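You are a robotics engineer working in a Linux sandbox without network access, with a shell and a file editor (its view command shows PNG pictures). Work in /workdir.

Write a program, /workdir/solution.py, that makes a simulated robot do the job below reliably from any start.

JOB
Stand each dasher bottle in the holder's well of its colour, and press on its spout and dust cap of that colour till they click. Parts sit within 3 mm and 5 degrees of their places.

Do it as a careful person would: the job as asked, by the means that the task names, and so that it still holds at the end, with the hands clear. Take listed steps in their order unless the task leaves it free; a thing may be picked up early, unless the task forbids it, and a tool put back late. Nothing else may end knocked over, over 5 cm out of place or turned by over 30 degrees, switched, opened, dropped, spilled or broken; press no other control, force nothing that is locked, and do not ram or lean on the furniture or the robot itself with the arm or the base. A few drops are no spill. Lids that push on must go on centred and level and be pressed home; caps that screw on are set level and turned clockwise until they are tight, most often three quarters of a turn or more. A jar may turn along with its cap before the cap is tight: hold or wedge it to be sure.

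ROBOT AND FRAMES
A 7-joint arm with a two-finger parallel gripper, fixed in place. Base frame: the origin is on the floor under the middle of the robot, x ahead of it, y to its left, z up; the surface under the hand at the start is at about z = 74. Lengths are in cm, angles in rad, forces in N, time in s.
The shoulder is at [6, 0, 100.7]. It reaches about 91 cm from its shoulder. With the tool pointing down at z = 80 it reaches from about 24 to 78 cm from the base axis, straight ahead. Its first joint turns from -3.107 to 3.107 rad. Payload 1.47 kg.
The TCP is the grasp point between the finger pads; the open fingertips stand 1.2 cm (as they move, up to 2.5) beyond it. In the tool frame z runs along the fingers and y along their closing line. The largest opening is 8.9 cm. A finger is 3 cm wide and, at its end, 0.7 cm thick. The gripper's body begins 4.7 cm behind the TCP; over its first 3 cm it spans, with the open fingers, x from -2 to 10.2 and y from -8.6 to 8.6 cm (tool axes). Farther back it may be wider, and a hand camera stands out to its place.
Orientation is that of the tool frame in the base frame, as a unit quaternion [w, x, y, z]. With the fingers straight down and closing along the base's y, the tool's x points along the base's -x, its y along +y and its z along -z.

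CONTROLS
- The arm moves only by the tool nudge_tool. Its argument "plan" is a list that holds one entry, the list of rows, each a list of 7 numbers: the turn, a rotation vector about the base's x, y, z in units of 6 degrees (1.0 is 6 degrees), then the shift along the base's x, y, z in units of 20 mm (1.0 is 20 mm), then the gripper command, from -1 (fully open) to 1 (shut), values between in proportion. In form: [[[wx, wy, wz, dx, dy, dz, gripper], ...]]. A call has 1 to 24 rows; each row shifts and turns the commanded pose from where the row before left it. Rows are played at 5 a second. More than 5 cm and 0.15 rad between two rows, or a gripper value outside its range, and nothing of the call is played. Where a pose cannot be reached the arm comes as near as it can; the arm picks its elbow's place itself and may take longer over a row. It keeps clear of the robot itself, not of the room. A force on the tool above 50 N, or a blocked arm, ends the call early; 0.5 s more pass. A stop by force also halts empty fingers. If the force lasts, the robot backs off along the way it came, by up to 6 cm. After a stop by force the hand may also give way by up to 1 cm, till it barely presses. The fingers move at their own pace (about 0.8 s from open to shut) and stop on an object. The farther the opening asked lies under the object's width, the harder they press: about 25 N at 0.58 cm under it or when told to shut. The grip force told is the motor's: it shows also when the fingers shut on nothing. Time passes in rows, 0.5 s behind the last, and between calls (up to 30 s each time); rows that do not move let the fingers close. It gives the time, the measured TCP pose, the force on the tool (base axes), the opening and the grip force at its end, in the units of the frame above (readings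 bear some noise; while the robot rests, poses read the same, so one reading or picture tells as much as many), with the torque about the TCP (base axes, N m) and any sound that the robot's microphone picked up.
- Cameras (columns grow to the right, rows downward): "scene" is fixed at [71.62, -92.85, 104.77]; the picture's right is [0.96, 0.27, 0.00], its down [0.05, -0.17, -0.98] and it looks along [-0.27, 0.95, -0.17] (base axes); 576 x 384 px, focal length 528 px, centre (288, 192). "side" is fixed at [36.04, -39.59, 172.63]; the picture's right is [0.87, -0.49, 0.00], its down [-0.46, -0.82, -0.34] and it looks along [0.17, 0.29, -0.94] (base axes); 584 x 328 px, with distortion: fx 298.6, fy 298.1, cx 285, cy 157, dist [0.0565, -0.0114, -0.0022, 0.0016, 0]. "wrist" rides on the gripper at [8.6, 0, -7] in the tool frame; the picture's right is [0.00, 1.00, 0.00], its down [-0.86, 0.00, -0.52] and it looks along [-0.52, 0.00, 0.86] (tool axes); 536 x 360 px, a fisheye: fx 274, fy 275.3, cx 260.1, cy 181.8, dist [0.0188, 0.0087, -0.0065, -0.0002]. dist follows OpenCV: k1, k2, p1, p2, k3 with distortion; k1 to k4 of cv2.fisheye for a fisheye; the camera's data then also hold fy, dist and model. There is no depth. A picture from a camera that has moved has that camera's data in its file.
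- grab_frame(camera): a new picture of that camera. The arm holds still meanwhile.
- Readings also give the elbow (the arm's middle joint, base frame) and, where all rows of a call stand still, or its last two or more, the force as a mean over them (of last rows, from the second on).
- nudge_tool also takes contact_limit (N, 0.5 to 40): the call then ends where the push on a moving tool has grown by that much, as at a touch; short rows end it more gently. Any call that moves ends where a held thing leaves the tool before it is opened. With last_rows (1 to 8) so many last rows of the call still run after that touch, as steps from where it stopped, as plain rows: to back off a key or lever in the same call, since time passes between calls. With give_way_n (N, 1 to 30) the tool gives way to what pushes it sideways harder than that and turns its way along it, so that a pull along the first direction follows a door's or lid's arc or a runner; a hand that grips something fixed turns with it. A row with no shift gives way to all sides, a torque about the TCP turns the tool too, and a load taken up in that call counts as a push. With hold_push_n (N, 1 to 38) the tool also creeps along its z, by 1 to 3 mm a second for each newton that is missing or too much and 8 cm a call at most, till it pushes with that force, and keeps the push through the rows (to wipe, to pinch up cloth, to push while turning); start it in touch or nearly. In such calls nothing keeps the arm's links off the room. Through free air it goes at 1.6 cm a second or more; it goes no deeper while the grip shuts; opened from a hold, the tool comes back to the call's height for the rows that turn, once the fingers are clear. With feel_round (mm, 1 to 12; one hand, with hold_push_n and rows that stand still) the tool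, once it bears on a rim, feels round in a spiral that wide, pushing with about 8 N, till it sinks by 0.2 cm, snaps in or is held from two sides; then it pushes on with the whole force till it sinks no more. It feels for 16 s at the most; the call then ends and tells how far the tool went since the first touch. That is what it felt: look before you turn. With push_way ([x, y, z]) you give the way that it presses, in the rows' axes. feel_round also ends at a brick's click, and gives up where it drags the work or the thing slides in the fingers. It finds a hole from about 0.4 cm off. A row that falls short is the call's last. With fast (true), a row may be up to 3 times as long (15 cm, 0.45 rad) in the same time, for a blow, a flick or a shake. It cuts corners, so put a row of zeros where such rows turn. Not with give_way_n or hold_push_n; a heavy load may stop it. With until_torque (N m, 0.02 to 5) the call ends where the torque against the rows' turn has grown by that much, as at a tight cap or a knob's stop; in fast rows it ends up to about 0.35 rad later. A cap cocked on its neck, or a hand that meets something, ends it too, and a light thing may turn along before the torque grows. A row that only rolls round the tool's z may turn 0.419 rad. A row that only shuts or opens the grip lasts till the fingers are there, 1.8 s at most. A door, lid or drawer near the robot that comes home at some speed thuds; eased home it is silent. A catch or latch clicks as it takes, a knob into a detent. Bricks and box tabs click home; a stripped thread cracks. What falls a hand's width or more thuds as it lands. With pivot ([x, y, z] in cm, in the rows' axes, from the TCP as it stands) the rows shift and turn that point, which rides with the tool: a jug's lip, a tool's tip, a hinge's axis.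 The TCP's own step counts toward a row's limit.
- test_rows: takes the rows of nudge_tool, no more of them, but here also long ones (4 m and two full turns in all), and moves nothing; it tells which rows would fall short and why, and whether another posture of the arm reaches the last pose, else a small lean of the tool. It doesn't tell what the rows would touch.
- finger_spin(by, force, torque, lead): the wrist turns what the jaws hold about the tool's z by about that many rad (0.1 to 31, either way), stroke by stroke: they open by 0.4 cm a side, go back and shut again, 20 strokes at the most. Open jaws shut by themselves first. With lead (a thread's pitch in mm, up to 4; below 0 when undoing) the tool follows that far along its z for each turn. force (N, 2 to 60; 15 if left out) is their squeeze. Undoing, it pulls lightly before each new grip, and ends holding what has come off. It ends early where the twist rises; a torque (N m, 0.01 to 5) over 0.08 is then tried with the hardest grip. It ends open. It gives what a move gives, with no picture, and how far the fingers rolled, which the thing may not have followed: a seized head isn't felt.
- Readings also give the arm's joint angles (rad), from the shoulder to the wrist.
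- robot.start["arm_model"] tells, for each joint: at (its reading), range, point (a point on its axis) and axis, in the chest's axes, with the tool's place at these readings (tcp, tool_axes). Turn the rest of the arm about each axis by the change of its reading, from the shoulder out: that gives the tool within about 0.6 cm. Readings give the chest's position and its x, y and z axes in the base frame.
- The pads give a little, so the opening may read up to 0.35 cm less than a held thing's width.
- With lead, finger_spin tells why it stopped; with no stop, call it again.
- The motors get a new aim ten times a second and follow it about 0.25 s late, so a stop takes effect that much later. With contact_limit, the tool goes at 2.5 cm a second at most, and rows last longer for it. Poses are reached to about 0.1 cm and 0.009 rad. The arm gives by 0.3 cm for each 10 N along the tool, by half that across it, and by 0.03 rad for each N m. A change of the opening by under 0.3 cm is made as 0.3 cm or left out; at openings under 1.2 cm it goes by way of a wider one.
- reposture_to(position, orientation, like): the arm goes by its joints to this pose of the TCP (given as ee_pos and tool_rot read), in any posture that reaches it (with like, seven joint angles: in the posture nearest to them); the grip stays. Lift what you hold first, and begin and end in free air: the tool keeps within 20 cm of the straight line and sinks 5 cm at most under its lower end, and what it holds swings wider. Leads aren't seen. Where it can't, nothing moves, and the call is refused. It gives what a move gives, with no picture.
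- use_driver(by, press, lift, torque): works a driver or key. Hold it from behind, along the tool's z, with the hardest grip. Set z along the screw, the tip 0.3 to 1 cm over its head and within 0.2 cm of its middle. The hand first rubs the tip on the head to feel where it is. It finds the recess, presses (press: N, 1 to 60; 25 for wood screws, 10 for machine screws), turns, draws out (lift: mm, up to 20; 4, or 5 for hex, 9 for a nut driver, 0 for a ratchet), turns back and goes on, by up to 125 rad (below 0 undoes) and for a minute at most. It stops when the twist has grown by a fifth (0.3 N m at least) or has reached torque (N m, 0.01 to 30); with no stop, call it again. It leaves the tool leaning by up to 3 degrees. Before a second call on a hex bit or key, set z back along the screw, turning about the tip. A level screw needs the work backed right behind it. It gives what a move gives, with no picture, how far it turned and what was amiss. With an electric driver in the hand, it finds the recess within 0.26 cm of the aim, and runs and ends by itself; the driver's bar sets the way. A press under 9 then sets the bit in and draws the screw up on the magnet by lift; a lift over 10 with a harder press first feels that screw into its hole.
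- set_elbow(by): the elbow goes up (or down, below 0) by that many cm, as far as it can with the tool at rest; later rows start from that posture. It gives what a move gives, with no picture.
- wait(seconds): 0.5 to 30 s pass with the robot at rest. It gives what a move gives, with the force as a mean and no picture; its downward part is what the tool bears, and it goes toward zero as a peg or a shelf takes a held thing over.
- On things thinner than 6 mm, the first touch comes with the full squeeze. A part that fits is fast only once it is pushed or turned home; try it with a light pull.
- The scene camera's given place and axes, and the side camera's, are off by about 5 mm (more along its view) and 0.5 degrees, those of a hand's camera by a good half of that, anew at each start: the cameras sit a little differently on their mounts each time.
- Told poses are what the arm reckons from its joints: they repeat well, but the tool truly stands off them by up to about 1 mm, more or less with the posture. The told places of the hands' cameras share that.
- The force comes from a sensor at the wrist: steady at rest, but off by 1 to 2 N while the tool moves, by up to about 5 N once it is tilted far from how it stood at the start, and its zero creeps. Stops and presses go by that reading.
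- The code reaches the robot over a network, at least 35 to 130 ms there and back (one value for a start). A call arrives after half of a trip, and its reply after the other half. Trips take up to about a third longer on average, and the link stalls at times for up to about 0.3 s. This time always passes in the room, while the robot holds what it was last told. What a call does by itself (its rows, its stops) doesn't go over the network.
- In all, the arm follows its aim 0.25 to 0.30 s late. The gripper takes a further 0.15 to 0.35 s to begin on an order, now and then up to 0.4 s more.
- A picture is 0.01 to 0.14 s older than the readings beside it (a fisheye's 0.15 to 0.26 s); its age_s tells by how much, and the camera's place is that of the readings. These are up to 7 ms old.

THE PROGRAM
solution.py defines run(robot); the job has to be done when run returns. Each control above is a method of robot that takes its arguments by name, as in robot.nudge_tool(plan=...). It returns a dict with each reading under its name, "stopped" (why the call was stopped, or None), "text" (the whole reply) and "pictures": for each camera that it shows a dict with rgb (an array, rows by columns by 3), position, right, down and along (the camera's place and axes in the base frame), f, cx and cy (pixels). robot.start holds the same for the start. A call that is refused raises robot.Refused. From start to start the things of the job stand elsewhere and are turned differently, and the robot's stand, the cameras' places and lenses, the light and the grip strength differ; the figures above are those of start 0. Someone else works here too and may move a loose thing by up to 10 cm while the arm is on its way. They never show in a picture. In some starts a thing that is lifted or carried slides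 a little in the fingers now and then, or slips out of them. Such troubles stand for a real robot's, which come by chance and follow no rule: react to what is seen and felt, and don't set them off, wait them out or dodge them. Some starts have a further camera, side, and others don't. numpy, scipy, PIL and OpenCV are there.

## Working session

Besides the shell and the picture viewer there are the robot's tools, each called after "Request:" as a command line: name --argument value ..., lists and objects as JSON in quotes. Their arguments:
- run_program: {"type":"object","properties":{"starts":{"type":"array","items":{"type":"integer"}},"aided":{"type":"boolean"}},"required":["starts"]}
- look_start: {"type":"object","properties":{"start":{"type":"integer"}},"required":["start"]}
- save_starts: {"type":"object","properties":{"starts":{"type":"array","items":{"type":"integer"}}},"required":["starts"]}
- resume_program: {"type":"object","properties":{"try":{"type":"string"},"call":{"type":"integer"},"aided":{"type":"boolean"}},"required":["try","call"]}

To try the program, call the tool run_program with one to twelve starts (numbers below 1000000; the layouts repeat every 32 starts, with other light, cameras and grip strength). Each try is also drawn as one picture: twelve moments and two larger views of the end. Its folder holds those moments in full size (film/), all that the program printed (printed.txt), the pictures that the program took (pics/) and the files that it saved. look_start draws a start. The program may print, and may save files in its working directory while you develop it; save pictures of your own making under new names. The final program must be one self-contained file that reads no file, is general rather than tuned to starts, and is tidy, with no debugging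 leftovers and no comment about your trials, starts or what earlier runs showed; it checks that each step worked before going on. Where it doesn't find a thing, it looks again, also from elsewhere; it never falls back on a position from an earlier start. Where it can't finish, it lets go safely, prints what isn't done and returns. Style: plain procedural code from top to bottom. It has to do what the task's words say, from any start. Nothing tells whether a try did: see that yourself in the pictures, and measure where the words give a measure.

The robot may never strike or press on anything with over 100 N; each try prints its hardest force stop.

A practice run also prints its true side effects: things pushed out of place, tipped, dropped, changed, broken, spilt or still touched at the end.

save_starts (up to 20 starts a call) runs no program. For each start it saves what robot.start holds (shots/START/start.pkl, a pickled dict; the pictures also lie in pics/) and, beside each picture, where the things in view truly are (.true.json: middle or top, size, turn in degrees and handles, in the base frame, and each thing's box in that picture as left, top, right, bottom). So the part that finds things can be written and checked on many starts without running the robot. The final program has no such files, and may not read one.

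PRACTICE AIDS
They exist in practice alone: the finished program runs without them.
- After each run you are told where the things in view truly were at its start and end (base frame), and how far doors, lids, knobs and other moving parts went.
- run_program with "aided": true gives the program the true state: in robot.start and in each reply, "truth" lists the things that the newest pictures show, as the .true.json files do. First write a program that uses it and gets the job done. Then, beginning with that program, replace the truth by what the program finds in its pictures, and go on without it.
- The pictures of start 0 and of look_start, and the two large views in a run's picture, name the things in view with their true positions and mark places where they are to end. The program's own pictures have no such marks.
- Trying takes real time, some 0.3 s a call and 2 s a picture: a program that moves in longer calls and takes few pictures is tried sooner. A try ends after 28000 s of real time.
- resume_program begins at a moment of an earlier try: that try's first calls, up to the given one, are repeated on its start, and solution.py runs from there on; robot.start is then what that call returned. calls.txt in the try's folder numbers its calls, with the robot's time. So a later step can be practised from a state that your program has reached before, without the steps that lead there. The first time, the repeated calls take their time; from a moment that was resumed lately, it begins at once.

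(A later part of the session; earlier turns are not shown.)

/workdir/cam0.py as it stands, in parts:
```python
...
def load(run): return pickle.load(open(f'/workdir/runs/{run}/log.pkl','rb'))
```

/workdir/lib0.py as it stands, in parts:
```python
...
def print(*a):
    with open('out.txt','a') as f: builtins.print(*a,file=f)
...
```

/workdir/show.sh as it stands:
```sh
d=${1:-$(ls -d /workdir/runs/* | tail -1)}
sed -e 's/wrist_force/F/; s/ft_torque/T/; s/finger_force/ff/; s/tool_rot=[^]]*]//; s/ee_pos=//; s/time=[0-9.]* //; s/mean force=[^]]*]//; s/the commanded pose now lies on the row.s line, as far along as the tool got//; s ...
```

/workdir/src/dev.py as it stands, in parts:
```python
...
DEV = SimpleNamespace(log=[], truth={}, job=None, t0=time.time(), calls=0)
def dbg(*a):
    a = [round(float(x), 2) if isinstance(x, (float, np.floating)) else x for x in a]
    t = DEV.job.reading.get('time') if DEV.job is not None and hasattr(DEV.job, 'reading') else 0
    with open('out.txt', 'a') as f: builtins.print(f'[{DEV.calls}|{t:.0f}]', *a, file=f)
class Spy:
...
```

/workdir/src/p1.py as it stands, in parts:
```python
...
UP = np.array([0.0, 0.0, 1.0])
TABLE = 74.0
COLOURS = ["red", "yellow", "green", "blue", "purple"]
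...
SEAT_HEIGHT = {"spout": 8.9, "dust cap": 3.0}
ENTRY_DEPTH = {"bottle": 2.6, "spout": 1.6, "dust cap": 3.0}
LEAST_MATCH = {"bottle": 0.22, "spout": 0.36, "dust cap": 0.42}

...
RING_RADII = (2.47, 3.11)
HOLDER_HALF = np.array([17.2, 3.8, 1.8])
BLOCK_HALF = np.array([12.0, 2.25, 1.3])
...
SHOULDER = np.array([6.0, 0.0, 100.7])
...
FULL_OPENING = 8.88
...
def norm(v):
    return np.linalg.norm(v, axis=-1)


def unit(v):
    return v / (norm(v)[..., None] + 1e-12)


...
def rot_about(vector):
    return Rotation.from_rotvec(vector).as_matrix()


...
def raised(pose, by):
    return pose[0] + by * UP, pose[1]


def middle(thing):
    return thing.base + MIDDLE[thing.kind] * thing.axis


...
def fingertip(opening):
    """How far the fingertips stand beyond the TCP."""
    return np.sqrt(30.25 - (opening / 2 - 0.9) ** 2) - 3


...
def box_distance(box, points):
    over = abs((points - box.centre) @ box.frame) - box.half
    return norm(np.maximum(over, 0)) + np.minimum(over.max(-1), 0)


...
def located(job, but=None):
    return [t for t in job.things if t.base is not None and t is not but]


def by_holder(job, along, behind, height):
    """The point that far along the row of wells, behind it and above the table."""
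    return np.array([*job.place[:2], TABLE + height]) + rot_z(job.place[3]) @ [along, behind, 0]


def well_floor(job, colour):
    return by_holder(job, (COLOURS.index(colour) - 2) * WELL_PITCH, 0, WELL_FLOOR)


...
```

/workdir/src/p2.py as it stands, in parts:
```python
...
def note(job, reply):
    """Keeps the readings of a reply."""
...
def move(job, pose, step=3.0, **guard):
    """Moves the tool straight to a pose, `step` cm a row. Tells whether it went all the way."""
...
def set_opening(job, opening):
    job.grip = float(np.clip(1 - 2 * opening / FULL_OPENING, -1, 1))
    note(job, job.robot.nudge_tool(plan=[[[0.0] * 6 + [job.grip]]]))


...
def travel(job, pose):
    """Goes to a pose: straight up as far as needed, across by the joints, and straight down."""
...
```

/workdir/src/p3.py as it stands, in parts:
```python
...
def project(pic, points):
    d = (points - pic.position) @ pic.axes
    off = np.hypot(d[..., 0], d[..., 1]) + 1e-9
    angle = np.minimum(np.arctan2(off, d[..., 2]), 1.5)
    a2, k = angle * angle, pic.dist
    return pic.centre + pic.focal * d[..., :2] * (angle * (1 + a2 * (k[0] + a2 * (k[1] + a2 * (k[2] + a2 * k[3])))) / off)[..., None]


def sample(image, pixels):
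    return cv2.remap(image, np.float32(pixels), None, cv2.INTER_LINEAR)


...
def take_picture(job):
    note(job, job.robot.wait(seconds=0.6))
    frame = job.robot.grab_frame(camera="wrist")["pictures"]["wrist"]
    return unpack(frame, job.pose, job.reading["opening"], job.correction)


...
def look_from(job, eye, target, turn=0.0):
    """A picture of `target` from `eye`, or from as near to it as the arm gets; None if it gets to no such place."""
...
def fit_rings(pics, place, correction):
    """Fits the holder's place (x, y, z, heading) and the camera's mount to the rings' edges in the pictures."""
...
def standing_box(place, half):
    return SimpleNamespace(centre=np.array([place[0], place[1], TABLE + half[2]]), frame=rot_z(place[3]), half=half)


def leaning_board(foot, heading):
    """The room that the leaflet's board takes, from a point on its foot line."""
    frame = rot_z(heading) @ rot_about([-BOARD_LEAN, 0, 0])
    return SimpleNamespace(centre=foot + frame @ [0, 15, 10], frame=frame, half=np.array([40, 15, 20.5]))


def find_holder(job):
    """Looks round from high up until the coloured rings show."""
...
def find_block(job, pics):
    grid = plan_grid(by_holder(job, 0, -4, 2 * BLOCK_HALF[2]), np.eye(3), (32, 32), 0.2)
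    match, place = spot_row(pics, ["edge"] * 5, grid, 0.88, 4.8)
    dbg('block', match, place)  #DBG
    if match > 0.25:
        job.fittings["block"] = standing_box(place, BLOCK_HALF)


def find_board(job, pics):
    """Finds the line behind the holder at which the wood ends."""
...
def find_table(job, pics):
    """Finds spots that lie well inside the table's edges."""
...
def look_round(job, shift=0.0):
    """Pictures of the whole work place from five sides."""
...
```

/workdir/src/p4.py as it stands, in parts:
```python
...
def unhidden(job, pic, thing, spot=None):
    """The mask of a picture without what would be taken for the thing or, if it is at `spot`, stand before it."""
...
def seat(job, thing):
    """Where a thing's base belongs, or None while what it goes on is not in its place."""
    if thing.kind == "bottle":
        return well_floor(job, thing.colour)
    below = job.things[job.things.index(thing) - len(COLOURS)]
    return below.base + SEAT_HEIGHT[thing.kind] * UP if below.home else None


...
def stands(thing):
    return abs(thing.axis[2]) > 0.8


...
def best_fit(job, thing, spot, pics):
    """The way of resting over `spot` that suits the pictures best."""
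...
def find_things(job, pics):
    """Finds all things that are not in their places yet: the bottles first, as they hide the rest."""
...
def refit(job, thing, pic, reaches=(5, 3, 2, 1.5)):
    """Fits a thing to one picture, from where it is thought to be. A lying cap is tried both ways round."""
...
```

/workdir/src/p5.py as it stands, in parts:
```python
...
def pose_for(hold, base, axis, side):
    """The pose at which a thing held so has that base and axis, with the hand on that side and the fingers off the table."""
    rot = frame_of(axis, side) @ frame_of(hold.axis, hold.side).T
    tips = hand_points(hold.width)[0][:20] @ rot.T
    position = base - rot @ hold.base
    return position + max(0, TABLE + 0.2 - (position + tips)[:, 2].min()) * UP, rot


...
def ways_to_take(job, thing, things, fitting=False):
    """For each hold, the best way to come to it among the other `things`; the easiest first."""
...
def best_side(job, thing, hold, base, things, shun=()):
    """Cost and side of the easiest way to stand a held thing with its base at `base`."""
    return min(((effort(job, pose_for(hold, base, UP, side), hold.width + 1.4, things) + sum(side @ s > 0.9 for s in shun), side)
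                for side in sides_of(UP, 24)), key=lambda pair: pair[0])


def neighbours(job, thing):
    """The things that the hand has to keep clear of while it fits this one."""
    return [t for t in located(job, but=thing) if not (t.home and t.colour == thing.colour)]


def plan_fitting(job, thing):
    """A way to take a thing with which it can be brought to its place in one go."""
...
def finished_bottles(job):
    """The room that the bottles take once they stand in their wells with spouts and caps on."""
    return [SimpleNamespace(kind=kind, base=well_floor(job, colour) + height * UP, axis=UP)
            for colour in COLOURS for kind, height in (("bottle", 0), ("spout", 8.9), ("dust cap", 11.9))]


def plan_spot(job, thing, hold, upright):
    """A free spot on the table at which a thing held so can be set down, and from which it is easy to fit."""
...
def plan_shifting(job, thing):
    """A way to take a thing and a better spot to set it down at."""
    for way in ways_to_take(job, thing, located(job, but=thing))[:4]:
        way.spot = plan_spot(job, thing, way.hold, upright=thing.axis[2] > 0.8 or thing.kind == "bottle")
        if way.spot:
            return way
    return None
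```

View /workdir/start0/pics/000_side.png

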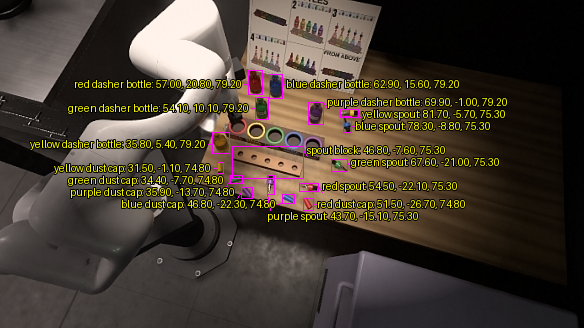

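View /workdir/start0/pics/000_wrist.png

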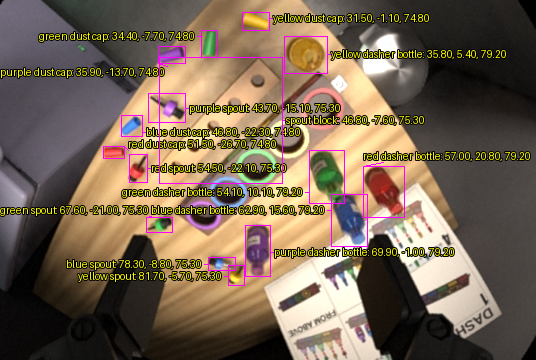

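```bash
cd /workdir && grep -l feel_round e*.py; for r in 005 006 007; do echo == $r; sh show.sh runs/${r}_start0 | cut -c1-210 | grep -iE 'CONTACT|snap|feel|^[A-Z]{2,}' | head -60; done
```

```text
== 005
GO [ 41.7   -0.68 114.  ] [41.68, -0.62, 114.03]  F=[-0.1, -0.4, -0.2] T=[0.06, -0.02, -0.01] opening=8.88 ff=0.1
JUMP [ 50. -48.  98.] [-0.83  0.68  0.01  1.04 -0.    1.42  0.29] real 1.9 [49.96, -48.06, 97.98]  F=[0.0, -0.5, 0.1] T=[0.08, 0.0, -0.01] opening=8.88 ff=0.0
GO [ 50. -48.  92.] [50.04, -47.95, 92.09]  F=[0.1, -0.3, 0.0] T=[0.05, 0.0, 0.01] opening=8.88 ff=0.0
ROWS {} [50.02, -47.93, 92.04]  F=[-0.1, 0.0, 0.2]  T=[0.01, -0.01, 0.0] opening=8.88 ff=0.0
ROWS {} [50.02, -47.93, 92.04]  F=[-0.2, 0.1, 0.0]  T=[-0.01, -0.03, 0.0] opening=5.21 ff=0.0
ROWS {} [50.03, -47.93, 92.04]  F=[-0.1, 0.3, 0.3]  T=[-0.04, -0.02, 0.0] opening=3.4 ff=0.1
ROWS {} [50.03, -47.93, 92.04]  F=[-0.1, 0.1, 0.4]  T=[-0.02, -0.02, 0.0] opening=0.0 ff=20.5
JUMP [ 50. -48.  98.] [-0.83  0.68  0.01  1.04 -0.01  1.42 -1.28] real 1.3 [50.0, -47.99, 97.98]  F=[-0.1, -0.2, -0.3] T=[0.04, -0.02, 0.0] opening=0.0 ff=20.3
GO [ 50. -48.  92.] [50.05, -48.02, 92.05]  F=[-0.2, -0.3, 0.1] T=[0.06, -0.03, 0.0] opening=0.0 ff=20.7
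ROWS {} [50.02, -48.02, 92.0]  F=[0.0, -0.4, -0.1]  T=[0.07, 0.01, 0.0] opening=8.88 ff=0.1
ROWS {} [50.02, -48.02, 92.0]  F=[0.2, -0.4, -0.2]  T=[0.06, 0.03, 0.0] opening=5.21 ff=0.1
ROWS {} [50.02, -48.02, 92.0]  F=[0.1, -0.2, -0.2]  T=[0.03, 0.02, 0.0] opening=3.4 ff=0.1
ROWS {} [50.02, -48.02, 92.0]  F=[0.0, -0.3, 0.0]  T=[0.05, -0.01, 0.0] opening=0.0 ff=20.4
ROWS {} [50.02, -48.02, 92.0]  F=[-0.1, -0.3, -0.2]  T=[0.05, -0.01, 0.0] opening=5.02 ff=0.1
JUMP [54.1 10.1 96. ] [ 0.23  0.08 -0.02  1.97  0.    1.09 -0.58] real 0.9 [54.04, 10.17, 96.03]  F=[0.0, 0.1, 0.1] T=[0.0, -0.03, 0.02] opening=5.02 ff=0.1
GO [54.1 10.1 90. ] [54.19, 10.11, 89.98]  F=[0.2, 0.1, -0.2] T=[0.0, 0.01, 0.0] opening=5.02 ff=0.0
GO [54.1 10.1 85. ] [54.08, 10.1, 84.98]  F=[-0.1, -0.1, 0.3] T=[0.01, -0.01, 0.0] opening=5.02 ff=0.1
ROWS {} [54.12, 10.11, 85.02]  F=[-0.1, -0.2, 0.3]  T=[0.05, -0.01, 0.0] opening=2.28 ff=25.3
GO [54.1 10.1 98. ] [54.05, 10.1, 97.96]  F=[0.3, -0.4, -0.6] T=[0.08, 0.03, 0.0] opening=2.28 ff=24.4
JUMP [ 50. -48. 102.] [-0.83  0.71  0.01  0.87 -0.01  1.56 -1.28] real 1.9 [49.94, -48.08, 101.91]  F=[-0.5, -0.4, -0.9] T=[0.05, -0.07, 0.0] opening=2.28 ff=24.9
JUMP [53.37 -1.   98.  ] [-0.31  0.01  0.28  2.   -0.    1.14 -0.81] real 2.0 [53.3, -0.93, 97.96]  F=[-0.1, -0.4, -1.0] T=[0.07, -0.01, 0.0] opening=2.28 ff=24.8
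GO [53.37 -1.   90.  ] [53.45, -1.07, 90.11]  F=[0.2, 0.1, -1.1] T=[0.01, 0.02, 0.0] opening=2.28 ff=25.0
GO [53.37 -1.   85.5 ] stopped=stopped in row 10: CONTACT;  [53.47, -1.03, 86.01]  F=[-0.3, -0.1, 0.2] T=[0.04, -0.03, 0.0] opening=2.28 ff=25.3 stopped in row 10=the force on the tool changed by as much as was
GO [53.37 -1.   86.6 ] [53.32, -1.07, 86.57]  F=[0.1, -0.2, -1.1] T=[0.03, 0.0, 0.0] opening=2.28 ff=25.2
GO [53.97 -1.   86.6 ] stopped=stopped in row 7: CONTACT;  [53.8, -0.92, 86.54]  F=[-1.4, -0.4, -1.1] T=[0.05, 0.09, 0.0] opening=2.28 ff=25.1 stopped in row 7=the force on the tool changed by as much as was as
GO [53.37 -1.   86.6 ] [53.46, -0.98, 86.64]  F=[1.0, 0.6, -0.4] T=[0.19, -0.12, 0.01] opening=2.28 ff=25.2
GO [52.77 -1.   86.6 ] stopped=stopped in row 6: CONTACT;  [53.07, -1.06, 86.57]  F=[1.5, -0.8, -1.3] T=[-0.03, -0.12, -0.01] opening=2.28 ff=25.3 stopped in row 6=the force on the tool changed by as much as wa
GO [53.37 -1.   86.6 ] [53.35, -1.01, 86.56]  F=[-0.9, -1.7, -1.5] T=[-0.09, 0.05, 0.01] opening=2.28 ff=25.1
GO [53.37 -0.4  86.6 ] stopped=stopped in row 6: CONTACT;  [53.45, -0.75, 86.72]  F=[-0.3, -2.0, -0.9] T=[-0.11, -0.06, 0.0] opening=2.28 ff=24.7 stopped in row 6=the force on the tool changed by as much as was
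GO [53.37 -1.   86.6 ] [53.37, -0.9, 86.53]  F=[0.5, 0.3, -0.9] T=[0.15, -0.05, -0.01] opening=2.28 ff=25.4
GO [53.37 -1.6  86.6 ] [53.28, -1.56, 86.59]  F=[-1.2, 2.6, -0.9] T=[0.28, 0.07, -0.01] opening=2.28 ff=24.6
GO [53.37 -1.   86.6 ] [53.42, -1.15, 86.66]  F=[-1.2, -0.8, -0.8] T=[0.0, 0.19, -0.01] opening=2.28 ff=24.8
GO [53.37 -1.   85.5 ] stopped=stopped in row 3: CONTACT;  [53.45, -0.99, 86.03]  F=[-0.3, 0.1, 0.0] T=[0.04, -0.04, 0.0] opening=2.28 ff=25.1 stopped in row 3=the force on the tool changed by as much as was as
ROWS {} [53.45, -0.99, 86.03]  F=[-0.2, 0.1, -0.1]  T=[0.0, -0.04, 0.0] opening=5.05 ff=0.1
GO [53.37 -1.   92.  ] [53.31, -1.06, 91.94]  F=[-0.3, -0.4, -0.1] T=[0.06, -0.05, 0.0] opening=5.05 ff=0.0
ROWS {} [53.29, -1.05, 91.98]  F=[-0.2, -0.3, -0.2]  T=[0.06, -0.03, 0.0] opening=5.05 ff=0.1
ROWS {} [53.29, -1.05, 91.98]  F=[-0.2, -0.3, -0.1]  T=[0.06, -0.03, 0.0] opening=5.05 ff=0.1
ROWS {} [53.29, -1.05, 91.98]  F=[-0.2, -0.3, -0.2]  T=[0.05, -0.04, 0.0] opening=5.05 ff=0.1
ROWS {} [53.39, -1.02, 91.99]  F=[-0.3, -0.3, 0.1] T=[0.05, -0.04, 0.0] opening=5.05 ff=0.1
ROWS {} [53.38, -1.03, 91.99]  F=[-0.2, -0.2, 0.0] T=[0.04, -0.04, 0.0] opening=5.05 ff=0.1
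ROWS {} [53.38, -1.03, 91.99]  F=[-0.2, -0.5, 0.1] T=[0.08, -0.02, 0.0] opening=5.05 ff=0.1
ROWS {} [53.5, -1.01, 91.94]  F=[0.0, -0.2, 0.0] T=[0.04, 0.0, 0.0] opening=5.05 ff=0.1
== 006
GO [ 41.7   -0.68 114.  ] [41.68, -0.62, 114.03]  F=[-0.1, -0.4, -0.2] T=[0.06, -0.02, -0.01] opening=8.88 ff=0.1
ROWS {} [41.68, -0.62, 114.02]  F=[-0.3, -0.2, -0.2]  T=[0.02, -0.04, -0.01] opening=5.02 ff=0.0
JUMP [ 57.   20.8 100. ] [ 0.4   0.26 -0.01  1.62  0.    1.26 -0.4 ] real 1.3 [57.01, 20.77, 99.96]  F=[0.2, -0.1, -0.3] T=[0.02, 0.02, 0.0] opening=5.02 ff=0.0
GO [57.  20.8 85. ] [57.07, 20.8, 85.04]  F=[0.5, -0.2, 0.2] T=[0.03, 0.05, 0.0] opening=5.02 ff=0.0
ROWS {} [57.02, 20.78, 84.99]  F=[0.2, 0.1, -0.1]  T=[-0.03, 0.0, 0.0] opening=2.31 ff=25.3
GO [57.  20.8 98. ] [56.96, 20.75, 97.94]  F=[0.2, -0.1, -1.2] T=[0.03, 0.03, -0.01] opening=2.31 ff=24.6
GO [43.75  8.62 98.  ] [43.74, 8.65, 98.03]  F=[0.0, 0.1, -0.9] T=[-0.01, -0.01, -0.01] opening=2.31 ff=25.1
GO [43.75  8.62 89.5 ] [43.67, 8.58, 89.47]  F=[0.3, -0.2, -1.0] T=[0.04, 0.03, 0.0] opening=2.31 ff=24.6
GO [43.75  8.62 85.5 ] stopped=stopped in row 8: CONTACT;  [43.76, 8.63, 85.99]  F=[-0.2, -0.2, 0.6] T=[0.03, 0.0, 0.0] opening=2.31 ff=24.3 stopped in row 8=the force on the tool changed by as much as was aske
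ROWS {} [43.77, 8.63, 85.99]  F=[0.0, 0.0, 0.2]  T=[0.0, -0.01, 0.0] opening=4.95 ff=0.1
GO [ 43.75   8.62 100.  ] [43.68, 8.62, 99.96]  F=[0.2, -0.3, -0.4] T=[0.05, 0.04, -0.01] opening=4.95 ff=0.0
ROWS {} [43.7, 8.64, 100.03]  F=[0.0, 0.1, 0.3]  T=[0.0, 0.0, 0.0] opening=4.16 ff=0.0
JUMP [ 54.04 -21.72  95.1 ] [-0.43 -0.05  0.02  2.35 -0.4   0.37 -2.52] real 1.3 [54.03, -21.67, 95.11]  F=[-0.4, -0.2, -0.2] T=[0.01, -0.07, 0.02] opening=4.16 ff=0.1
GO [ 52.13 -20.11  81.43] [52.2, -20.18, 81.5]  F=[0.3, -0.9, -0.3] T=[0.08, 0.01, 0.02] opening=4.16 ff=0.1
FIT [ 56.7  -24.13  75.3 ] [-0.77  0.63 -0.  ] 0.4765380933457315
GO [ 53.31 -21.34  78.4 ] [53.35, -21.37, 78.41]  F=[0.2, -0.4, 0.2] T=[0.06, 0.01, 0.01] opening=4.16 ff=0.1
GO [ 53.89 -21.82  77.1 ] [53.96, -21.87, 77.12]  F=[-0.6, -0.5, -0.2] T=[0.06, -0.1, 0.06] opening=4.16 ff=0.1
ROWS {} [53.95, -21.87, 77.14]  F=[-0.6, -0.3, 0.0]  T=[0.04, -0.09, 0.05] opening=2.57 ff=24.7
GO [ 53.89 -21.82  99.1 ] [53.92, -21.78, 99.13]  F=[0.1, 0.0, 0.0] T=[0.01, 0.0, -0.01] opening=2.57 ff=24.9
JUMP [ 41.92   8.29 103.64] [ 0.17 -0.95 -0.18  3.06 -0.86 -0.02  0.68] real 3.4 [41.93, 8.32, 103.65]  F=[-0.1, -0.2, -0.1] T=[0.02, -0.01, 0.01] opening=2.57 ff=24.9
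GO [41.92  8.29 90.14] [41.88, 8.33, 90.17]  F=[-0.4, -0.3, -0.3] T=[0.04, -0.03, 0.04] opening=2.57 ff=25.4
GO [41.92  8.29 89.34] [41.91, 8.38, 89.37]  F=[-0.3, -0.5, 0.2] T=[0.03, 0.0, 0.05] opening=2.57 ff=25.1
GO [41.92  8.29 89.14] [41.92, 8.22, 89.11]  F=[-0.4, -0.5, 0.0] T=[0.04, -0.02, 0.06] opening=2.57 ff=24.7
GO [41.92  8.29 88.94] [41.94, 8.31, 88.97]  F=[0.1, -0.7, 0.2] T=[0.04, -0.04, 0.05] opening=2.57 ff=24.8
GO [41.92  8.29 88.74] [41.91, 8.33, 88.77]  F=[0.0, -0.2, -0.4] T=[0.01, -0.07, -0.01] opening=2.57 ff=24.5
GO [41.92  8.29 88.54] [41.91, 8.3, 88.55]  F=[0.0, -0.6, -0.2] T=[0.04, -0.04, 0.05] opening=2.57 ff=25.1
GO [41.92  8.29 88.34] [41.92, 8.32, 88.35]  F=[0.0, -0.9, 0.0] T=[0.05, -0.01, 0.09] opening=2.57 ff=24.8
GO [41.92  8.29 88.14] [41.9, 8.34, 88.16]  F=[-0.2, -0.7, 0.0] T=[0.04, -0.04, 0.05] opening=2.57 ff=24.8
GO [41.92  8.29 87.94] [41.89, 8.33, 87.93]  F=[0.4, -0.7, -0.3] T=[0.04, -0.04, 0.06] opening=2.57 ff=24.5
GO [41.92  8.29 87.74] [41.95, 8.29, 87.71]  F=[0.0, -0.9, -0.5] T=[0.06, -0.06, 0.09] opening=2.57 ff=24.9
GO [41.92  8.29 87.54] [42.0, 8.29, 87.69]  F=[-0.7, -0.5, 3.4] T=[0.05, -0.1, 0.05] opening=2.57 ff=24.8
GO [41.92  8.29 87.34] [42.0, 8.26, 87.67]  F=[-0.7, -0.1, 6.1] T=[0.09, -0.16, 0.08] opening=2.57 ff=24.4
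GO [41.92  8.29 87.14] [42.01, 8.28, 87.56]  F=[-1.2, -1.3, 9.2] T=[-0.01, -0.2, 0.03] opening=2.57 ff=25.2 heard=snap
GO [41.92  8.29 86.94] [42.04, 8.27, 87.56]  F=[-2.9, -1.6, 14.9] T=[0.01, -0.18, 0.07] opening=2.57 ff=24.9
ROWS {} [42.04, 8.29, 87.56]  F=[-0.5, -0.2, -0.1]  T=[0.03, -0.06, 0.02] opening=4.22 ff=0.1
GO [38.51  7.69 88.94] [38.53, 7.65, 88.99]  F=[0.0, -0.4, -0.4] T=[0.05, -0.06, 0.05] opening=4.22 ff=0.1
GO [ 38.51   7.69 100.94] [38.56, 7.68, 100.92]  F=[-0.2, -0.4, 0.0] T=[0.03, -0.02, 0.03] opening=4.22 ff=0.2
ROWS {} [38.54, 7.7, 100.91]  F=[-0.3, -0.5, -0.2]  T=[0.05, -0.06, 0.05] opening=3.23 ff=0.1
JUMP [ 51.53 -25.75  95.11] [-0.34  0.09 -0.01  2.07 -0.64  0.92 -1.5 ] real 2.0 [51.52, -25.72, 95.12]  F=[0.1, -0.1, -0.2] T=[0.02, 0.01, -0.01] opening=3.23 ff=0.1
GO [ 51.62 -23.25  81.44] [51.62, -23.28, 81.44]  F=[-0.1, -0.2, -0.1] T=[0.03, -0.02, 0.01] opening=3.23 ff=0.0
FIT [ 51.27 -28.66  74.95] [ 0.04  1.   -0.07] 0.730905507573226
GO [ 51.4  -25.17  78.41] [51.39, -25.17, 78.44]  F=[-0.3, -0.4, -0.2] T=[0.05, -0.05, 0.03] opening=3.23 ff=0.0
GO [ 51.37 -25.92  77.11] [51.4, -25.97, 77.1]  F=[0.0, -0.4, -0.3] T=[0.05, -0.01, 0.0] opening=3.23 ff=0.0
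ROWS {} [51.39, -25.93, 77.11]  F=[-0.2, -0.5, -0.1]  T=[0.07, -0.03, 0.01] opening=1.58 ff=25.1
GO [ 51.37 -25.92  99.11] [51.33, -25.91, 99.16]  F=[0.3, -0.4, 0.1] T=[0.07, 0.03, -0.02] opening=1.58 ff=24.6
JUMP [ 41.38   8.29 104.58] [ 0.08 -0.96 -0.18  3.06 -1.12 -0.12  0.9 ] real 3.4 [41.35, 8.27, 104.56]  F=[-0.4, -0.3, -0.4] T=[0.04, -0.08, 0.03] opening=1.58 ff=25.2
GO [41.38  8.29 93.53] [41.4, 8.33, 93.59]  F=[-0.1, -0.7, 0.6] T=[0.04, 0.06, 0.1] opening=1.58 ff=25.2
GO [41.38  8.29 92.73] [41.37, 8.31, 92.76]  F=[-0.5, -0.3, -0.1] T=[0.03, -0.05, 0.02] opening=1.58 ff=25.3
GO [41.38  8.29 92.33] [41.34, 8.33, 92.35]  F=[-0.5, -0.2, -0.3] T=[0.02, -0.08, 0.01] opening=1.58 ff=25.1
GO [41.38  8.29 91.93] [41.37, 8.33, 91.93]  F=[-0.5, -0.4, 0.1] T=[0.03, -0.02, 0.04] opening=1.58 ff=24.9
GO [41.38  8.29 91.53] [41.38, 8.32, 91.5]  F=[-0.1, -0.5, -0.4] T=[0.04, -0.07, 0.06] opening=1.58 ff=25.2
GO [41.38  8.29 91.13] [41.36, 8.28, 91.16]  F=[-0.1, -0.3, 0.0] T=[0.03, -0.02, 0.03] opening=1.58 ff=25.3
GO [41.38  8.29 90.73] [41.4, 8.32, 90.74]  F=[0.1, -0.4, -0.3] T=[0.04, -0.03, 0.04] opening=1.58 ff=24.9
GO [41.38  8.29 90.33] [41.43, 8.31, 90.4]  F=[0.2, -0.7, -0.2] T=[0.05, -0.06, 0.09] opening=1.58 ff=25.0
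GO [41.38  8.29 90.13] [41.35, 8.29, 90.13]  F=[-0.2, -0.3, -0.3] T=[0.03, -0.08, 0.02] opening=1.58 ff=24.9
GO [41.38  8.29 89.93] [41.41, 8.26, 89.93]  F=[0.1, -0.2, 0.1] T=[0.02, -0.01, 0.02] opening=1.58 ff=24.5
GO [41.38  8.29 89.73] [41.38, 8.29, 89.79]  F=[0.3, -0.5, 0.0] T=[0.04, -0.02, 0.07] opening=1.58 ff=24.7
GO [41.38  8.29 89.53] [41.4, 8.32, 89.58]  F=[0.1, -0.7, -0.1] T=[0.05, -0.03, 0.08] opening=1.58 ff=24.3
GO [41.38  8.29 89.33] [41.43, 8.27, 89.42]  F=[0.4, -0.7, 1.6] T=[0.08, -0.14, 0.08] opening=1.58 ff=25.1
GO [41.38  8.29 89.13] [41.49, 8.26, 89.37]  F=[-0.3, -0.2, 6.3] T=[0.07, -0.2, 0.04] opening=1.58 ff=25.3
== 007
GO [ 41.7   -0.68 114.  ] [41.64, -0.65, 114.04]  F=[-0.1, -0.5, 0.0] T=[0.06, -0.02, -0.01] opening=8.88 ff=0.1
ROWS {} [41.65, -0.65, 114.04]  F=[-0.3, -0.2, -0.2]  T=[0.03, -0.05, 0.0] opening=5.02 ff=0.0
JUMP [ 57.   20.8 100. ] [ 0.4   0.26 -0.01  1.62  0.    1.26 -0.4 ] real 2.3 [57.04, 20.76, 100.02]  F=[0.2, -0.2, -0.4] T=[0.02, 0.02, 0.0] opening=5.02 ff=0.1
GO [57.  20.8 85. ] [56.98, 20.8, 84.97]  F=[0.0, -0.2, 0.0] T=[0.04, 0.0, 0.0] opening=5.02 ff=0.0
ROWS {} [56.97, 20.83, 84.98]  F=[-0.1, 0.0, -0.1]  T=[0.04, 0.0, 0.0] opening=2.31 ff=24.7
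GO [57.  20.8 98. ] [56.96, 20.81, 98.01]  F=[0.0, 0.2, -1.3] T=[-0.03, -0.02, -0.01] opening=2.31 ff=25.1
GO [43.75  8.62 98.  ] [43.73, 8.62, 97.89]  F=[-0.1, -0.3, -0.9] T=[0.04, -0.01, -0.01] opening=2.31 ff=25.2
GO [43.75  8.62 89.5 ] [43.75, 8.65, 89.49]  F=[-0.3, 0.2, -0.7] T=[-0.02, -0.04, -0.01] opening=2.31 ff=25.0
GO [43.75  8.62 85.5 ] stopped=stopped in row 8: CONTACT;  [43.8, 8.64, 85.96]  F=[0.5, 0.0, 0.2] T=[0.02, 0.03, 0.0] opening=2.31 ff=25.3 stopped in row 8=the force on the tool changed by as much as was asked;
ROWS {} [43.77, 8.63, 85.95]  F=[0.2, 0.0, 0.0]  T=[0.0, 0.02, 0.0] opening=4.95 ff=0.0
GO [ 43.75   8.62 100.  ] [43.62, 8.62, 100.05]  F=[0.5, -0.2, -0.2] T=[0.03, 0.08, 0.0] opening=4.95 ff=0.0
ROWS {} [43.63, 8.63, 100.05]  F=[0.2, 0.0, -0.3]  T=[0.0, 0.03, 0.0] opening=4.16 ff=0.1
JUMP [ 54.04 -21.72  95.1 ] [-0.43 -0.05  0.02  2.35 -0.4   0.37 -2.52] real 2.0 [54.05, -21.73, 95.04]  F=[-0.3, -0.2, 0.0] T=[0.03, -0.04, 0.01] opening=4.16 ff=0.1
GO [ 52.13 -20.11  81.43] [52.19, -20.2, 81.5]  F=[0.5, -0.4, 0.0] T=[0.04, 0.04, 0.0] opening=4.16 ff=0.1
FIT [ 56.84 -24.25  75.3 ] [-0.77  0.63 -0.  ] 0.49941569307433825
GO [ 53.44 -21.46  78.4 ] [53.43, -21.51, 78.4]  F=[-0.1, -0.4, -0.4] T=[0.03, -0.05, 0.02] opening=4.16 ff=0.0
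GO [ 54.02 -21.94  77.1 ] [54.03, -22.0, 77.15]  F=[-0.1, 0.1, -0.2] T=[-0.01, -0.04, 0.0] opening=4.16 ff=0.0
ROWS {} [54.0, -21.98, 77.13]  F=[0.0, 0.0, -0.1]  T=[-0.02, -0.03, -0.01] opening=2.57 ff=24.7
GO [ 54.02 -21.94  99.1 ] [54.01, -21.96, 99.07]  F=[0.2, -0.1, -0.4] T=[0.01, 0.01, 0.0] opening=2.57 ff=25.1
JUMP [ 42.43   7.33 103.64] [ 0.16 -0.85 -0.22  2.85  1.09  0.61 -1.61] real 5.7 [42.42, 7.32, 103.61]  F=[-0.3, -0.2, -0.4] T=[0.05, -0.06, -0.01] opening=2.57 ff=24.7
GO [42.43  7.33 90.14] [42.43, 7.29, 90.05]  F=[0.1, 0.0, -0.7] T=[0.05, -0.05, 0.01] opening=2.57 ff=24.4
PROBE 2 0.15 true off [0.1 0.1] base z 84.4 [-0.1, -0.3, -0.1] [43.8, 8.7, 87.5] 2 [43.7, 8.6, 80.3] 1 None
PROBE 2 -0.15 true off [-0.1 -0.1] base z 84.42 [0.0, -0.3, -0.1] [43.7, 8.5, 87.5] 2 [43.7, 8.6, 80.3] 0 None
PROBE 1 0.15 true off [0.1 0. ] base z 84.4 [-0.1, -0.5, -0.6] [43.8, 8.5, 87.5] 2 [43.7, 8.5, 80.3] 0 None
PROBE 1 -0.15 true off [-0.1  0.2] base z 84.44 [0.1, -1.0, -0.2] [43.7, 8.7, 87.5] 2 [43.7, 8.6, 80.3] 1 None
PROBE 2 0.25 true off [0.2 0.3] base z 84.4 [-0.3, -0.8, -0.2] [43.9, 8.7, 87.4] 2 [43.8, 8.6, 80.3] 1 None
PROBE 2 -0.25 true off [-0.2 -0.2] base z 85.48 [-0.3, -0.7, 0.3] [43.6, 8.5, 88.5] 2 [43.7, 8.6, 80.2] 0 None
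PROBE 1 0.25 true off [ 0.1 -0.2] base z 84.44 [-0.1, -0.3, -0.1] [43.8, 8.4, 87.5] 2 [43.7, 8.5, 80.3] 1 None
PROBE 1 -0.25 true off [-0.2  0.2] base z 85.49 [-0.5, -0.3, 0.4] [43.5, 8.7, 88.5] 1 [43.7, 8.6, 80.2] 0 None
PROBE 2 0.35 true off [0.2 0.3] base z 85.48 [0.1, -0.6, 0.1] [43.9, 8.8, 88.6] 1 [43.7, 8.6, 80.2] 0 None
PROBE 1 0.35 true off [ 0.2 -0.2] base z 84.42 [-0.4, -0.1, -0.4] [43.9, 8.4, 87.5] 1 [43.8, 8.5, 80.3] 1 None
PROBE 2 -0.45 true off [-0.4 -0.2] base z 85.52 [-0.1, -0.5, 0.0] [43.3, 8.3, 88.5] 1 [43.7, 8.5, 80.2] 0 None
PROBE 1 -0.45 true off [-0.4  0.4] base z 85.51 [-0.2, -0.5, 0.2] [43.5, 8.9, 88.6] 1 [43.7, 8.6, 80.2] 0 None
GO [42.43  7.23 89.34] [42.41, 7.23, 89.34]  F=[-0.2, -0.9, -0.5] T=[0.1, -0.05, 0.06] opening=2.57 ff=24.3
GO [42.43  7.23 86.64] stopped=stopped in row 12: CONTACT;  [42.49, 7.26, 87.58]  F=[-0.2, -0.6, 0.3] T=[0.11, -0.1, 0.02] opening=2.57 ff=24.8 stopped in row 12=the force on the tool changed by as much as was 
GO [42.43  7.23 86.64] stopped=stopped in row 9: CONTACT;  [42.43, 7.21, 87.46]  F=[1.3, -0.3, -0.6] T=[0.12, -0.24, 0.01] opening=2.57 ff=24.6 heard=snap stopped in row 9=the force on the tool changed by as mu
ROWS {} [42.35, 7.22, 87.46]  F=[-0.2, -0.3, -0.4]  T=[0.07, -0.06, 0.01] opening=4.22 ff=0.0
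GO [39.98  4.75 89.45] [39.92, 4.75, 89.33]  F=[-0.2, -0.6, -0.3] T=[0.07, -0.05, 0.03] opening=4.22 ff=0.1
GO [ 39.98   4.75 101.45] [39.89, 4.82, 101.41]  F=[-0.2, 0.3, 0.0] T=[0.0, -0.03, -0.03] opening=4.22 ff=0.1
ROWS {} [39.88, 4.81, 101.42]  F=[-0.6, -0.4, -0.1]  T=[0.04, -0.06, -0.02] opening=3.23 ff=0.0
JUMP [ 51.53 -25.75  95.11] [-0.34  0.09 -0.01  2.07 -0.64  0.92 -1.5 ] real 3.4 [51.49, -25.77, 95.08]  F=[-0.5, -0.4, -0.4] T=[0.03, -0.07, 0.03] opening=3.23 ff=0.0
GO [ 51.62 -23.25  81.44] [51.63, -23.29, 81.48]  F=[0.0, -0.6, 0.1] T=[0.08, 0.0, -0.01] opening=3.23 ff=0.2
FIT [ 51.27 -28.66  74.95] [ 0.04  1.   -0.07] 0.7246795025919546
GO [ 51.4  -25.16  78.41] [51.4, -25.18, 78.37]  F=[0.4, -0.2, -0.3] T=[0.02, 0.04, -0.03] opening=3.23 ff=0.0
GO [ 51.37 -25.91  77.11] [51.36, -25.95, 77.14]  F=[0.1, -0.4, 0.1] T=[0.08, 0.0, -0.01] opening=3.23 ff=0.1
ROWS {} [51.37, -25.91, 77.17]  F=[0.2, -0.3, 0.2]  T=[0.06, 0.02, -0.02] opening=1.58 ff=24.4
GO [ 51.37 -25.91  99.11] [51.32, -25.89, 99.13]  F=[0.1, 0.0, -0.1] T=[0.0, -0.01, 0.0] opening=1.58 ff=24.6
JUMP [ 42.03   6.83 104.58] [ 0.07 -0.87 -0.2   2.87  1.2   0.69 -1.71] real 3.5 [42.04, 6.88, 104.59]  F=[0.0, -0.5, -0.5] T=[0.08, -0.06, 0.05] opening=1.58 ff=24.7
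GO [42.03  6.83 93.53] [42.05, 6.83, 93.5]  F=[0.1, -0.9, -0.5] T=[0.11, -0.04, 0.1] opening=1.58 ff=24.3
PROBE 2 0.15 true off [0.1 0. ] base z 87.42 [-0.2, -0.5, -0.1] [43.8, 8.5, 89.3] 1 [43.7, 8.5, 80.3] 0 None
PROBE 2 -0.15 true off [-0.1 -0.1] base z 87.5 [-0.1, -0.8, 0.0] [43.5, 8.3, 89.4] 1 [43.7, 8.5, 80.3] 1 None
PROBE 1 0.15 true off [ 0.1 -0.2] base z 87.47 [-0.1, -0.6, -0.2] [43.8, 8.4, 89.4] 1 [43.7, 8.5, 80.3] 1 None
PROBE 1 -0.15 true off [-0.2  0.1] base z 87.51 [0.0, -0.3, -0.3] [43.6, 8.6, 89.4] 1 [43.7, 8.5, 80.3] 0 None
PROBE 2 0.25 true off [0.1 0.1] base z 87.43 [-0.4, -0.3, -0.3] [43.8, 8.6, 89.3] 1 [43.7, 8.5, 80.3] 0 None
PROBE 2 -0.25 true off [-0.2 -0.2] base z 87.5 [0.0, -0.7, 0.1] [43.5, 8.3, 89.4] 1 [43.7, 8.4, 80.3] 1 None
PROBE 1 0.25 true off [ 0.1 -0.2] base z 87.44 [-0.4, -0.5, 0.0] [43.9, 8.3, 89.3] 1 [43.8, 8.4, 80.3] 1 None
PROBE 1 -0.25 true off [-0.2  0.1] base z 87.47 [-0.3, -0.5, -0.2] [43.5, 8.6, 89.4] 1 [43.7, 8.5, 80.3] 1 None
PROBE 2 0.35 true off [0.2 0.2] base z 87.43 [-0.5, -0.3, 0.0] [43.9, 8.7, 89.3] 1 [43.8, 8.6, 80.3] 1 None
PROBE 1 0.35 true off [ 0.2 -0.3] base z 89.8 [-0.3, -0.6, 1.1] [43.9, 8.2, 91.7] 1 [43.7, 8.5, 80.2] 0 None
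PROBE 2 -0.45 true off [-0.3 -0.4] base z 89.81 [-0.3, -0.4, 1.2] [43.4, 8.1, 91.7] 1 [43.7, 8.5, 80.3] 0 None
```

```bash
cd /workdir && python3 - <<'E'
import re
p=open('src/p1.py').read()
p=p.replace('HOLDER_HALF = np.array([17.2, 3.8, 1.8])','HOLDER_HALF = np.array([17.0, 3.75, 1.8])')
p=p.replace('ENTRY_DEPTH = {"bottle": 2.6, "spout": 1.6, "dust cap": 3.0}\n','RIM_HEIGHT = {"bottle": 2.6, "spout": 1.6, "dust cap": 2.9}\nENTERED_HEIGHT = {"bottle": 1.3, "spout": 1.05, "dust cap": 1.7}\n')
open('src/p1.py','w').write(p)
E
cat > src/p6.py <<'E'


# ---------------------------------------------------------------- handling

def survey(job, pics=()):
    """Finds the loose things anew, and looks from other places as long as one is missing."""
    pics = list(pics)
    for shift in (0, 7, -7):
        if shift or not pics:
            pics += look_round(job, shift)
        find_block(job, pics)
        find_things(job, pics)
        report(job, 'survey')  #DBG
        if len(located(job)) == len(job.things):
            break
    job.just_surveyed = True


def seems_gone(job, thing, pic):
    """Whether a thing's place is in plain view and shows nothing of its colour."""
    low, high = SECTIONS[thing.kind][0][:2]
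    pixels = project(pic, thing.base + np.linspace(low, high, 9)[1:-1, None] * thing.axis)[None]
    dbg('   gone?', thing.colour, thing.kind, sample(unhidden(job, pic, thing, middle(thing)), pixels).min(), sample(pic.maps[thing.colour], pixels).mean(), level=2)  #DBG
    return sample(unhidden(job, pic, thing, middle(thing)), pixels).min() > 0.99 and sample(pic.maps[thing.colour], pixels).mean() < 0.15


def inspect(job, thing):
    """Looks at a thing from close by and corrects its place. False if it or a thing near it is not where it was."""
    centre = middle(thing)
    offset = 13 * unit((SHOULDER - centre) * [1, 1, 0]) + 3 * UP if stands(thing) else 0
    set_opening(job, FULL_OPENING)
    pic = look_from(job, np.append(centre[:2], TABLE + 31) + offset, centre)
    if pic is None:
        return True
    seen = refit(job, thing, pic)
    if seen.match < LEAST_MATCH[thing.kind] + 0.1:
        seen = max(seen, best_fit(job, thing, centre, [pic]), key=lambda f: f.match + 0.12 * (f is seen))
    compare('inspect', thing, seen)  #DBG
    if seen.match < LEAST_MATCH[thing.kind]:
        return False
    thing.base, thing.axis = seen.base, seen.axis
    return not any(seems_gone(job, t, pic) for t in located(job) if not t.home and norm(middle(t) - centre) < 22)


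def take(job, thing, way):
    """Comes down on a thing, grips it and lifts it. Tells whether it is held."""
    set_opening(job, way.opening)
    pose = pose_for(way.hold, thing.base, thing.axis, way.side)
    if not (travel(job, raised(pose, 12)) and move(job, raised(pose, 6), step=0.5, contact_limit=5)):
        return False
    seen = refit(job, thing, take_picture(job))
    compare('hover', thing, seen)  #DBG
    if seen.match < 0.8 * LEAST_MATCH[thing.kind] or seen.axis @ thing.axis < 0.9:
        return False
    thing.base, thing.axis = seen.base, seen.axis
    pose = pose_for(way.hold, thing.base, thing.axis, way.side)
    move(job, raised(pose, 6))
    move(job, pose, step=0.5, contact_limit=5)
    if norm(job.pose[0] - pose[0]) > 0.45:
        return False
    set_opening(job, 0)
    if abs(job.reading["opening"] - way.hold.width) > 0.45:
        set_opening(job, way.opening)
        return False
    position, rot = job.pose
    hold = SimpleNamespace(**vars(way.hold))
    hold.base, hold.side = (thing.base - position) @ rot, way.side @ rot
    hold.base[1] = way.hold.base[1]
    job.hold, job.held, thing.base = hold, thing, None
    move(job, raised(job.pose, 6), step=1)
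    return job.held is thing


def held_place(job):
    """Base and axis of the held thing."""
    return job.pose[0] + job.pose[1] @ job.hold.base, job.pose[1] @ job.hold.axis


def let_go(job, base, axis):
    """Opens the fingers, notes where the thing now is and draws the hand up."""
    thing, job.held = job.held, None
    thing.base, thing.axis = base, axis
    set_opening(job, job.hold.width + 1.4)
    move(job, raised(job.pose, 6), step=1)


def set_down(job, spot):
    """Lowers the held thing till the table bears it, and lets go. It stays held if it meets anything sooner."""
    pose = pose_for(job.hold, spot.base, spot.axis, spot.side)
    if not travel(job, raised(pose, 12)):
        return
    move(job, raised(pose, 2), step=0.5, contact_limit=4)
    if job.held and not job.reading["stopped"]:
        move(job, raised(pose, -0.8), step=0.25, contact_limit=3)
    if job.held and job.pose[0][2] < pose[0][2] + 2:
        let_go(job, spot.base, spot.axis)


def check_hold(job):
    """Measures how the held thing sits in the fingers, in case it has slid or turned in them."""
    thing, hold = job.held, job.hold
    pic = take_picture(job)
    base, axis = held_place(job)
    views = [(pic, unhidden(job, pic, thing, base))]
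    kept = fit(thing, base, axis, views, [0.03, 0.03, 0.03, 0.005, 0.005, 0.005], pic.pose[1], reaches=(2, 1.5))
    grip = pic.pose[0] + (fingertip(hold.width) - 0.7) * pic.pose[1][:, 2]
    fits = []
    for tilt, drop in product((0, 0.25, -0.25), (0, 0.4)):
        turn = rot_about(tilt * pic.pose[1][:, 1])
        fits.append(fit(thing, grip + turn @ (base - grip) - drop * UP, turn @ axis, views, [0.3, 0.03, 0.3, 0.01, 0.2, 0.01],
                        pic.pose[1], reaches=(8, 5, 3, 2, 1.5)))
    best = max(fits, key=lambda f: f.match)
    compare('hold nominal', thing, SimpleNamespace(base=base, axis=axis, match=kept.match, shown=kept.shown)); compare('hold best', thing, best)  #DBG
    if best.match > max(kept.match + 0.15, LEAST_MATCH[thing.kind]):
        hold.base, hold.axis = (best.base - pic.pose[0]) @ pic.pose[1], best.axis @ pic.pose[1]


def feel_for_seat(job, target, side):
    """Lowers the held thing at `target` and then at places round it, till it goes in."""
    thing = job.held
    across = np.cross(UP, side)
    offsets = sorted(((a + b % 2 / 2) * 0.38 * side + b * 0.33 * across for a, b in product(range(-2, 3), repeat=2)),
                     key=lambda offset: norm(offset) + 0.5 * abs(offset @ across))
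    for offset in offsets[:15]:
        pose = pose_for(job.hold, target + offset, UP, side)
        if not move(job, raised(pose, RIM_HEIGHT[thing.kind] + 0.9), step=0.5, contact_limit=5):
            return False
        move(job, raised(pose, -0.8), step=0.25, contact_limit=4)
        height = job.pose[0][2] - pose[0][2]
        compare(f'tap {offset} height {height:.2f}', thing, SimpleNamespace(base=held_place(job)[0], axis=held_place(job)[1], match=0, shown=0))  #DBG
        if not job.held or not job.reading["stopped"] or height > RIM_HEIGHT[thing.kind] + 0.8:
            return False
        if height < ENTERED_HEIGHT[thing.kind]:
            return True
        move(job, raised(job.pose, 0.9))
    return False


def press_home(job):
    """Presses the held part down, harder each time, till it clicks."""
    for force in (12, 20, 30):
        if job.held and not job.clicked:
            move(job, raised(job.pose, -1.5), step=0.1, contact_limit=force)
    return job.clicked


def bring_home(job):
    """Puts the held thing in its place and lets go. It stays held if that does not work."""
    thing, tried = job.held, []
    target = seat(job, thing)
    for _ in range(3):
        cost, side = best_side(job, thing, job.hold, target, neighbours(job, thing), tried)
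        tried.append(side)
        aside = np.append((target - 4 * side)[:2], TABLE + (14 if thing.kind == "bottle" else 18))
        if cost == np.inf or not travel(job, pose_for(job.hold, aside, UP, side)):
            return
        check_hold(job)
        if best_side(job, thing, job.hold, target, neighbours(job, thing))[0] == np.inf:
            return
        job.clicked = False
        if (move(job, pose_for(job.hold, np.append(target[:2], aside[2]), UP, side), step=1)
                and feel_for_seat(job, target, side) and (thing.kind == "bottle" or press_home(job)) and job.held):
            let_go(job, np.append(held_place(job)[0][:2], target[2]), UP)
            thing.home = True
        if not job.held:
            return
        move(job, raised(job.pose, 4), step=1)


# ---------------------------------------------------------------- the job

def fills_well(job, thing, colour):
    return norm((middle(thing) - well_floor(job, colour))[:2]) < 4.5 and middle(thing)[2] < TABLE + 9 and \
        box_distance(job.fittings["holder"], np.append(middle(thing)[:2], TABLE + 1)) < 0


def is_due(job, thing):
    """Whether a thing's place is ready for it."""
    return seat(job, thing) is not None and not (
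        thing.kind == "bottle" and any(fills_well(job, t, thing.colour) for t in located(job, but=thing) if not t.home))


def plan(job, thing):
    """How to bring a thing to its place or, if that cannot be done from where it is, to a better spot."""
    way = plan_fitting(job, thing) if is_due(job, thing) else None
    return way if way and (way.cost < 4 or thing.tries > 2) else plan_shifting(job, thing) or way


def next_thing(job):
    """The thing to handle next: first those that are in the way or would be shut in, then all in their order."""
    loose = [t for t in located(job) if not t.home]
    first = [t for t in loose if any(fills_well(job, t, c) for c in COLOURS) and not (t.kind == "bottle" and is_due(job, t))]
    if not all(t.home for t in job.things if t.kind == "bottle"):
        first += [t for t in loose if t.kind != "bottle" and box_distance(job.fittings["holder"], middle(t)) < 6
                  and not ways_to_take(job, t, finished_bottles(job))]
    due = [t for t in loose if is_due(job, t)]
    crowding = [t for t in loose if any(0 < norm(middle(t) - middle(d)) < 7 for d in due)]
    return next((t for t in first + due + crowding if t.tries < 8 and plan(job, t)), None)


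def handle(job, thing):
    """One attempt at a thing. Tells whether all things are still known to be where they are thought to be."""
    thing.tries += 1
    trusted, job.just_surveyed = job.just_surveyed, False
    if not inspect(job, thing) and not trusted:
        return False
    way = plan(job, thing)
    dbg('PLAN', thing.colour, thing.kind, show_way(way), level=0)  #DBG
    if way is None:
        return True
    origin = SimpleNamespace(base=thing.base, axis=thing.axis, side=way.side)
    if not take(job, thing, way):
        dbg('TAKE FAILED', level=0)  #DBG
        thing.failed.append((way.hold, way.side))
        return False
    if way.spot is None:
        bring_home(job)
    if job.held and way.spot is None:
        dbg('FIT FAILED', level=0)  #DBG
        thing.failed.append((way.hold, way.side))
        way.spot = plan_spot(job, thing, job.hold, upright=origin.axis[2] > 0.8 or thing.kind == "bottle")
    for spot in (way.spot, origin):
        if job.held and spot:
            set_down(job, spot)
    if job.held:
        move(job, raised(job.pose, TABLE - job.pose[0][2]), step=0.5, contact_limit=4)
    if job.held:
        let_go(job, None, None)
    return thing.base is not None


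def set_up(job):
    """Finds the holder, calibrates the camera on its rings and maps the work place. Tells whether that worked."""
    move(job, (np.append(job.pose[0][:2], TABLE + 40), job.pose[1]))
    if not find_holder(job):
        return False
    job.floor = TABLE + 12.5
    job.fittings["board"] = leaning_board(by_holder(job, 0, 23, 0), job.place[3])
    pics = look_round(job)
    close = [look_from(job, by_holder(job, along, -6, 31), by_holder(job, along / 2, 0, 3), turn) for along, turn in ((-8, 1.2), (8, -1.2))]
    job.place, job.correction = fit_rings(pics + [pic for pic in close if pic], job.place, job.correction)
    dbg('rings', job.place, job.correction[:3], np.degrees(job.correction[3:]))  #DBG
    job.fittings["holder"] = standing_box(job.place, HOLDER_HALF)
    find_board(job, pics)
    find_table(job, pics)
    survey(job, pics)
    return True


def run(robot):
    things = [SimpleNamespace(kind=kind, colour=colour, base=None, axis=None, home=False, tries=0, failed=[])
              for kind in SECTIONS for colour in COLOURS]
    job = SimpleNamespace(robot=robot, things=things, fittings={}, held=None, clicked=False, grip=-1.0,
                          correction=np.zeros(6), floor=TABLE + 30)
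    job.robot = Spy(robot); DEV.job = job  #DBG
    note(job, robot.start)
    job.aim = job.pose
    if set_up(job):
        while thing := next_thing(job):
            if not handle(job, thing):
                survey(job)
        look_round(job)
    left = [f"{t.colour} {t.kind}" for t in things if not t.home]
    print("Not done: " + ", ".join(left) if left else "All bottles stand in their wells with spouts and dust caps on.")
    finish(job)  #DBG
E
python3 - <<'E'
import pickle,glob
L=pickle.load(open('/workdir/runs/008_start0/log.pkl','rb'))
for t in L[3]['truth'][:9]: print(t)
E
df -h /workdir | tail -1; du -sh runs
```

```text
{'name': 'red dasher bottle', 'centre': [57.0, 20.8, 79.2], 'size': [4.4, 4.4, 10.5], 'yaw': 177.0, 'tilt': 0, 'foot_top_z': [74.0, 84.5]}
{'name': 'yellow dasher bottle', 'centre': [35.8, 5.4, 79.2], 'size': [4.4, 4.4, 10.5], 'yaw': 53.0, 'tilt': 0, 'foot_top_z': [74.0, 84.5]}
{'name': 'green dasher bottle', 'centre': [54.1, 10.1, 79.2], 'size': [4.4, 4.4, 10.5], 'yaw': -30.0, 'tilt': 0, 'foot_top_z': [74.0, 84.5]}
{'name': 'blue dasher bottle', 'centre': [62.9, 15.6, 79.2], 'size': [4.4, 4.4, 10.5], 'yaw': -136.0, 'tilt': 0, 'foot_top_z': [74.0, 84.5]}
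{'name': 'purple dasher bottle', 'centre': [69.9, -1.0, 79.2], 'size': [4.4, 4.4, 10.5], 'yaw': -55.0, 'tilt': 0, 'foot_top_z': [74.0, 84.5]}
{'name': 'red spout', 'centre': [54.5, -22.1, 75.3], 'size': [2.6, 2.6, 6.1], 'yaw': -137.0, 'tilt': 91, 'foot_top_z': [73.7, 76.8]}
{'name': 'red dust cap', 'centre': [51.5, -26.7, 74.8], 'size': [1.9, 1.9, 3.6], 'yaw': 88.0, 'tilt': 94, 'foot_top_z': [73.8, 75.9]}
{'name': 'yellow spout', 'centre': [81.7, -5.7, 75.3], 'size': [2.6, 2.6, 6.1], 'yaw': -121.0, 'tilt': 91, 'foot_top_z': [73.4, 77.2]}
{'name': 'yellow dust cap', 'centre': [31.5, -1.1, 74.8], 'size': [1.9, 1.9, 3.6], 'yaw': 70.0, 'tilt': 94, 'foot_top_z': [73.8, 75.9]}
/dev/vda        252G  1.9G   80G   3% /
454M	runs
```

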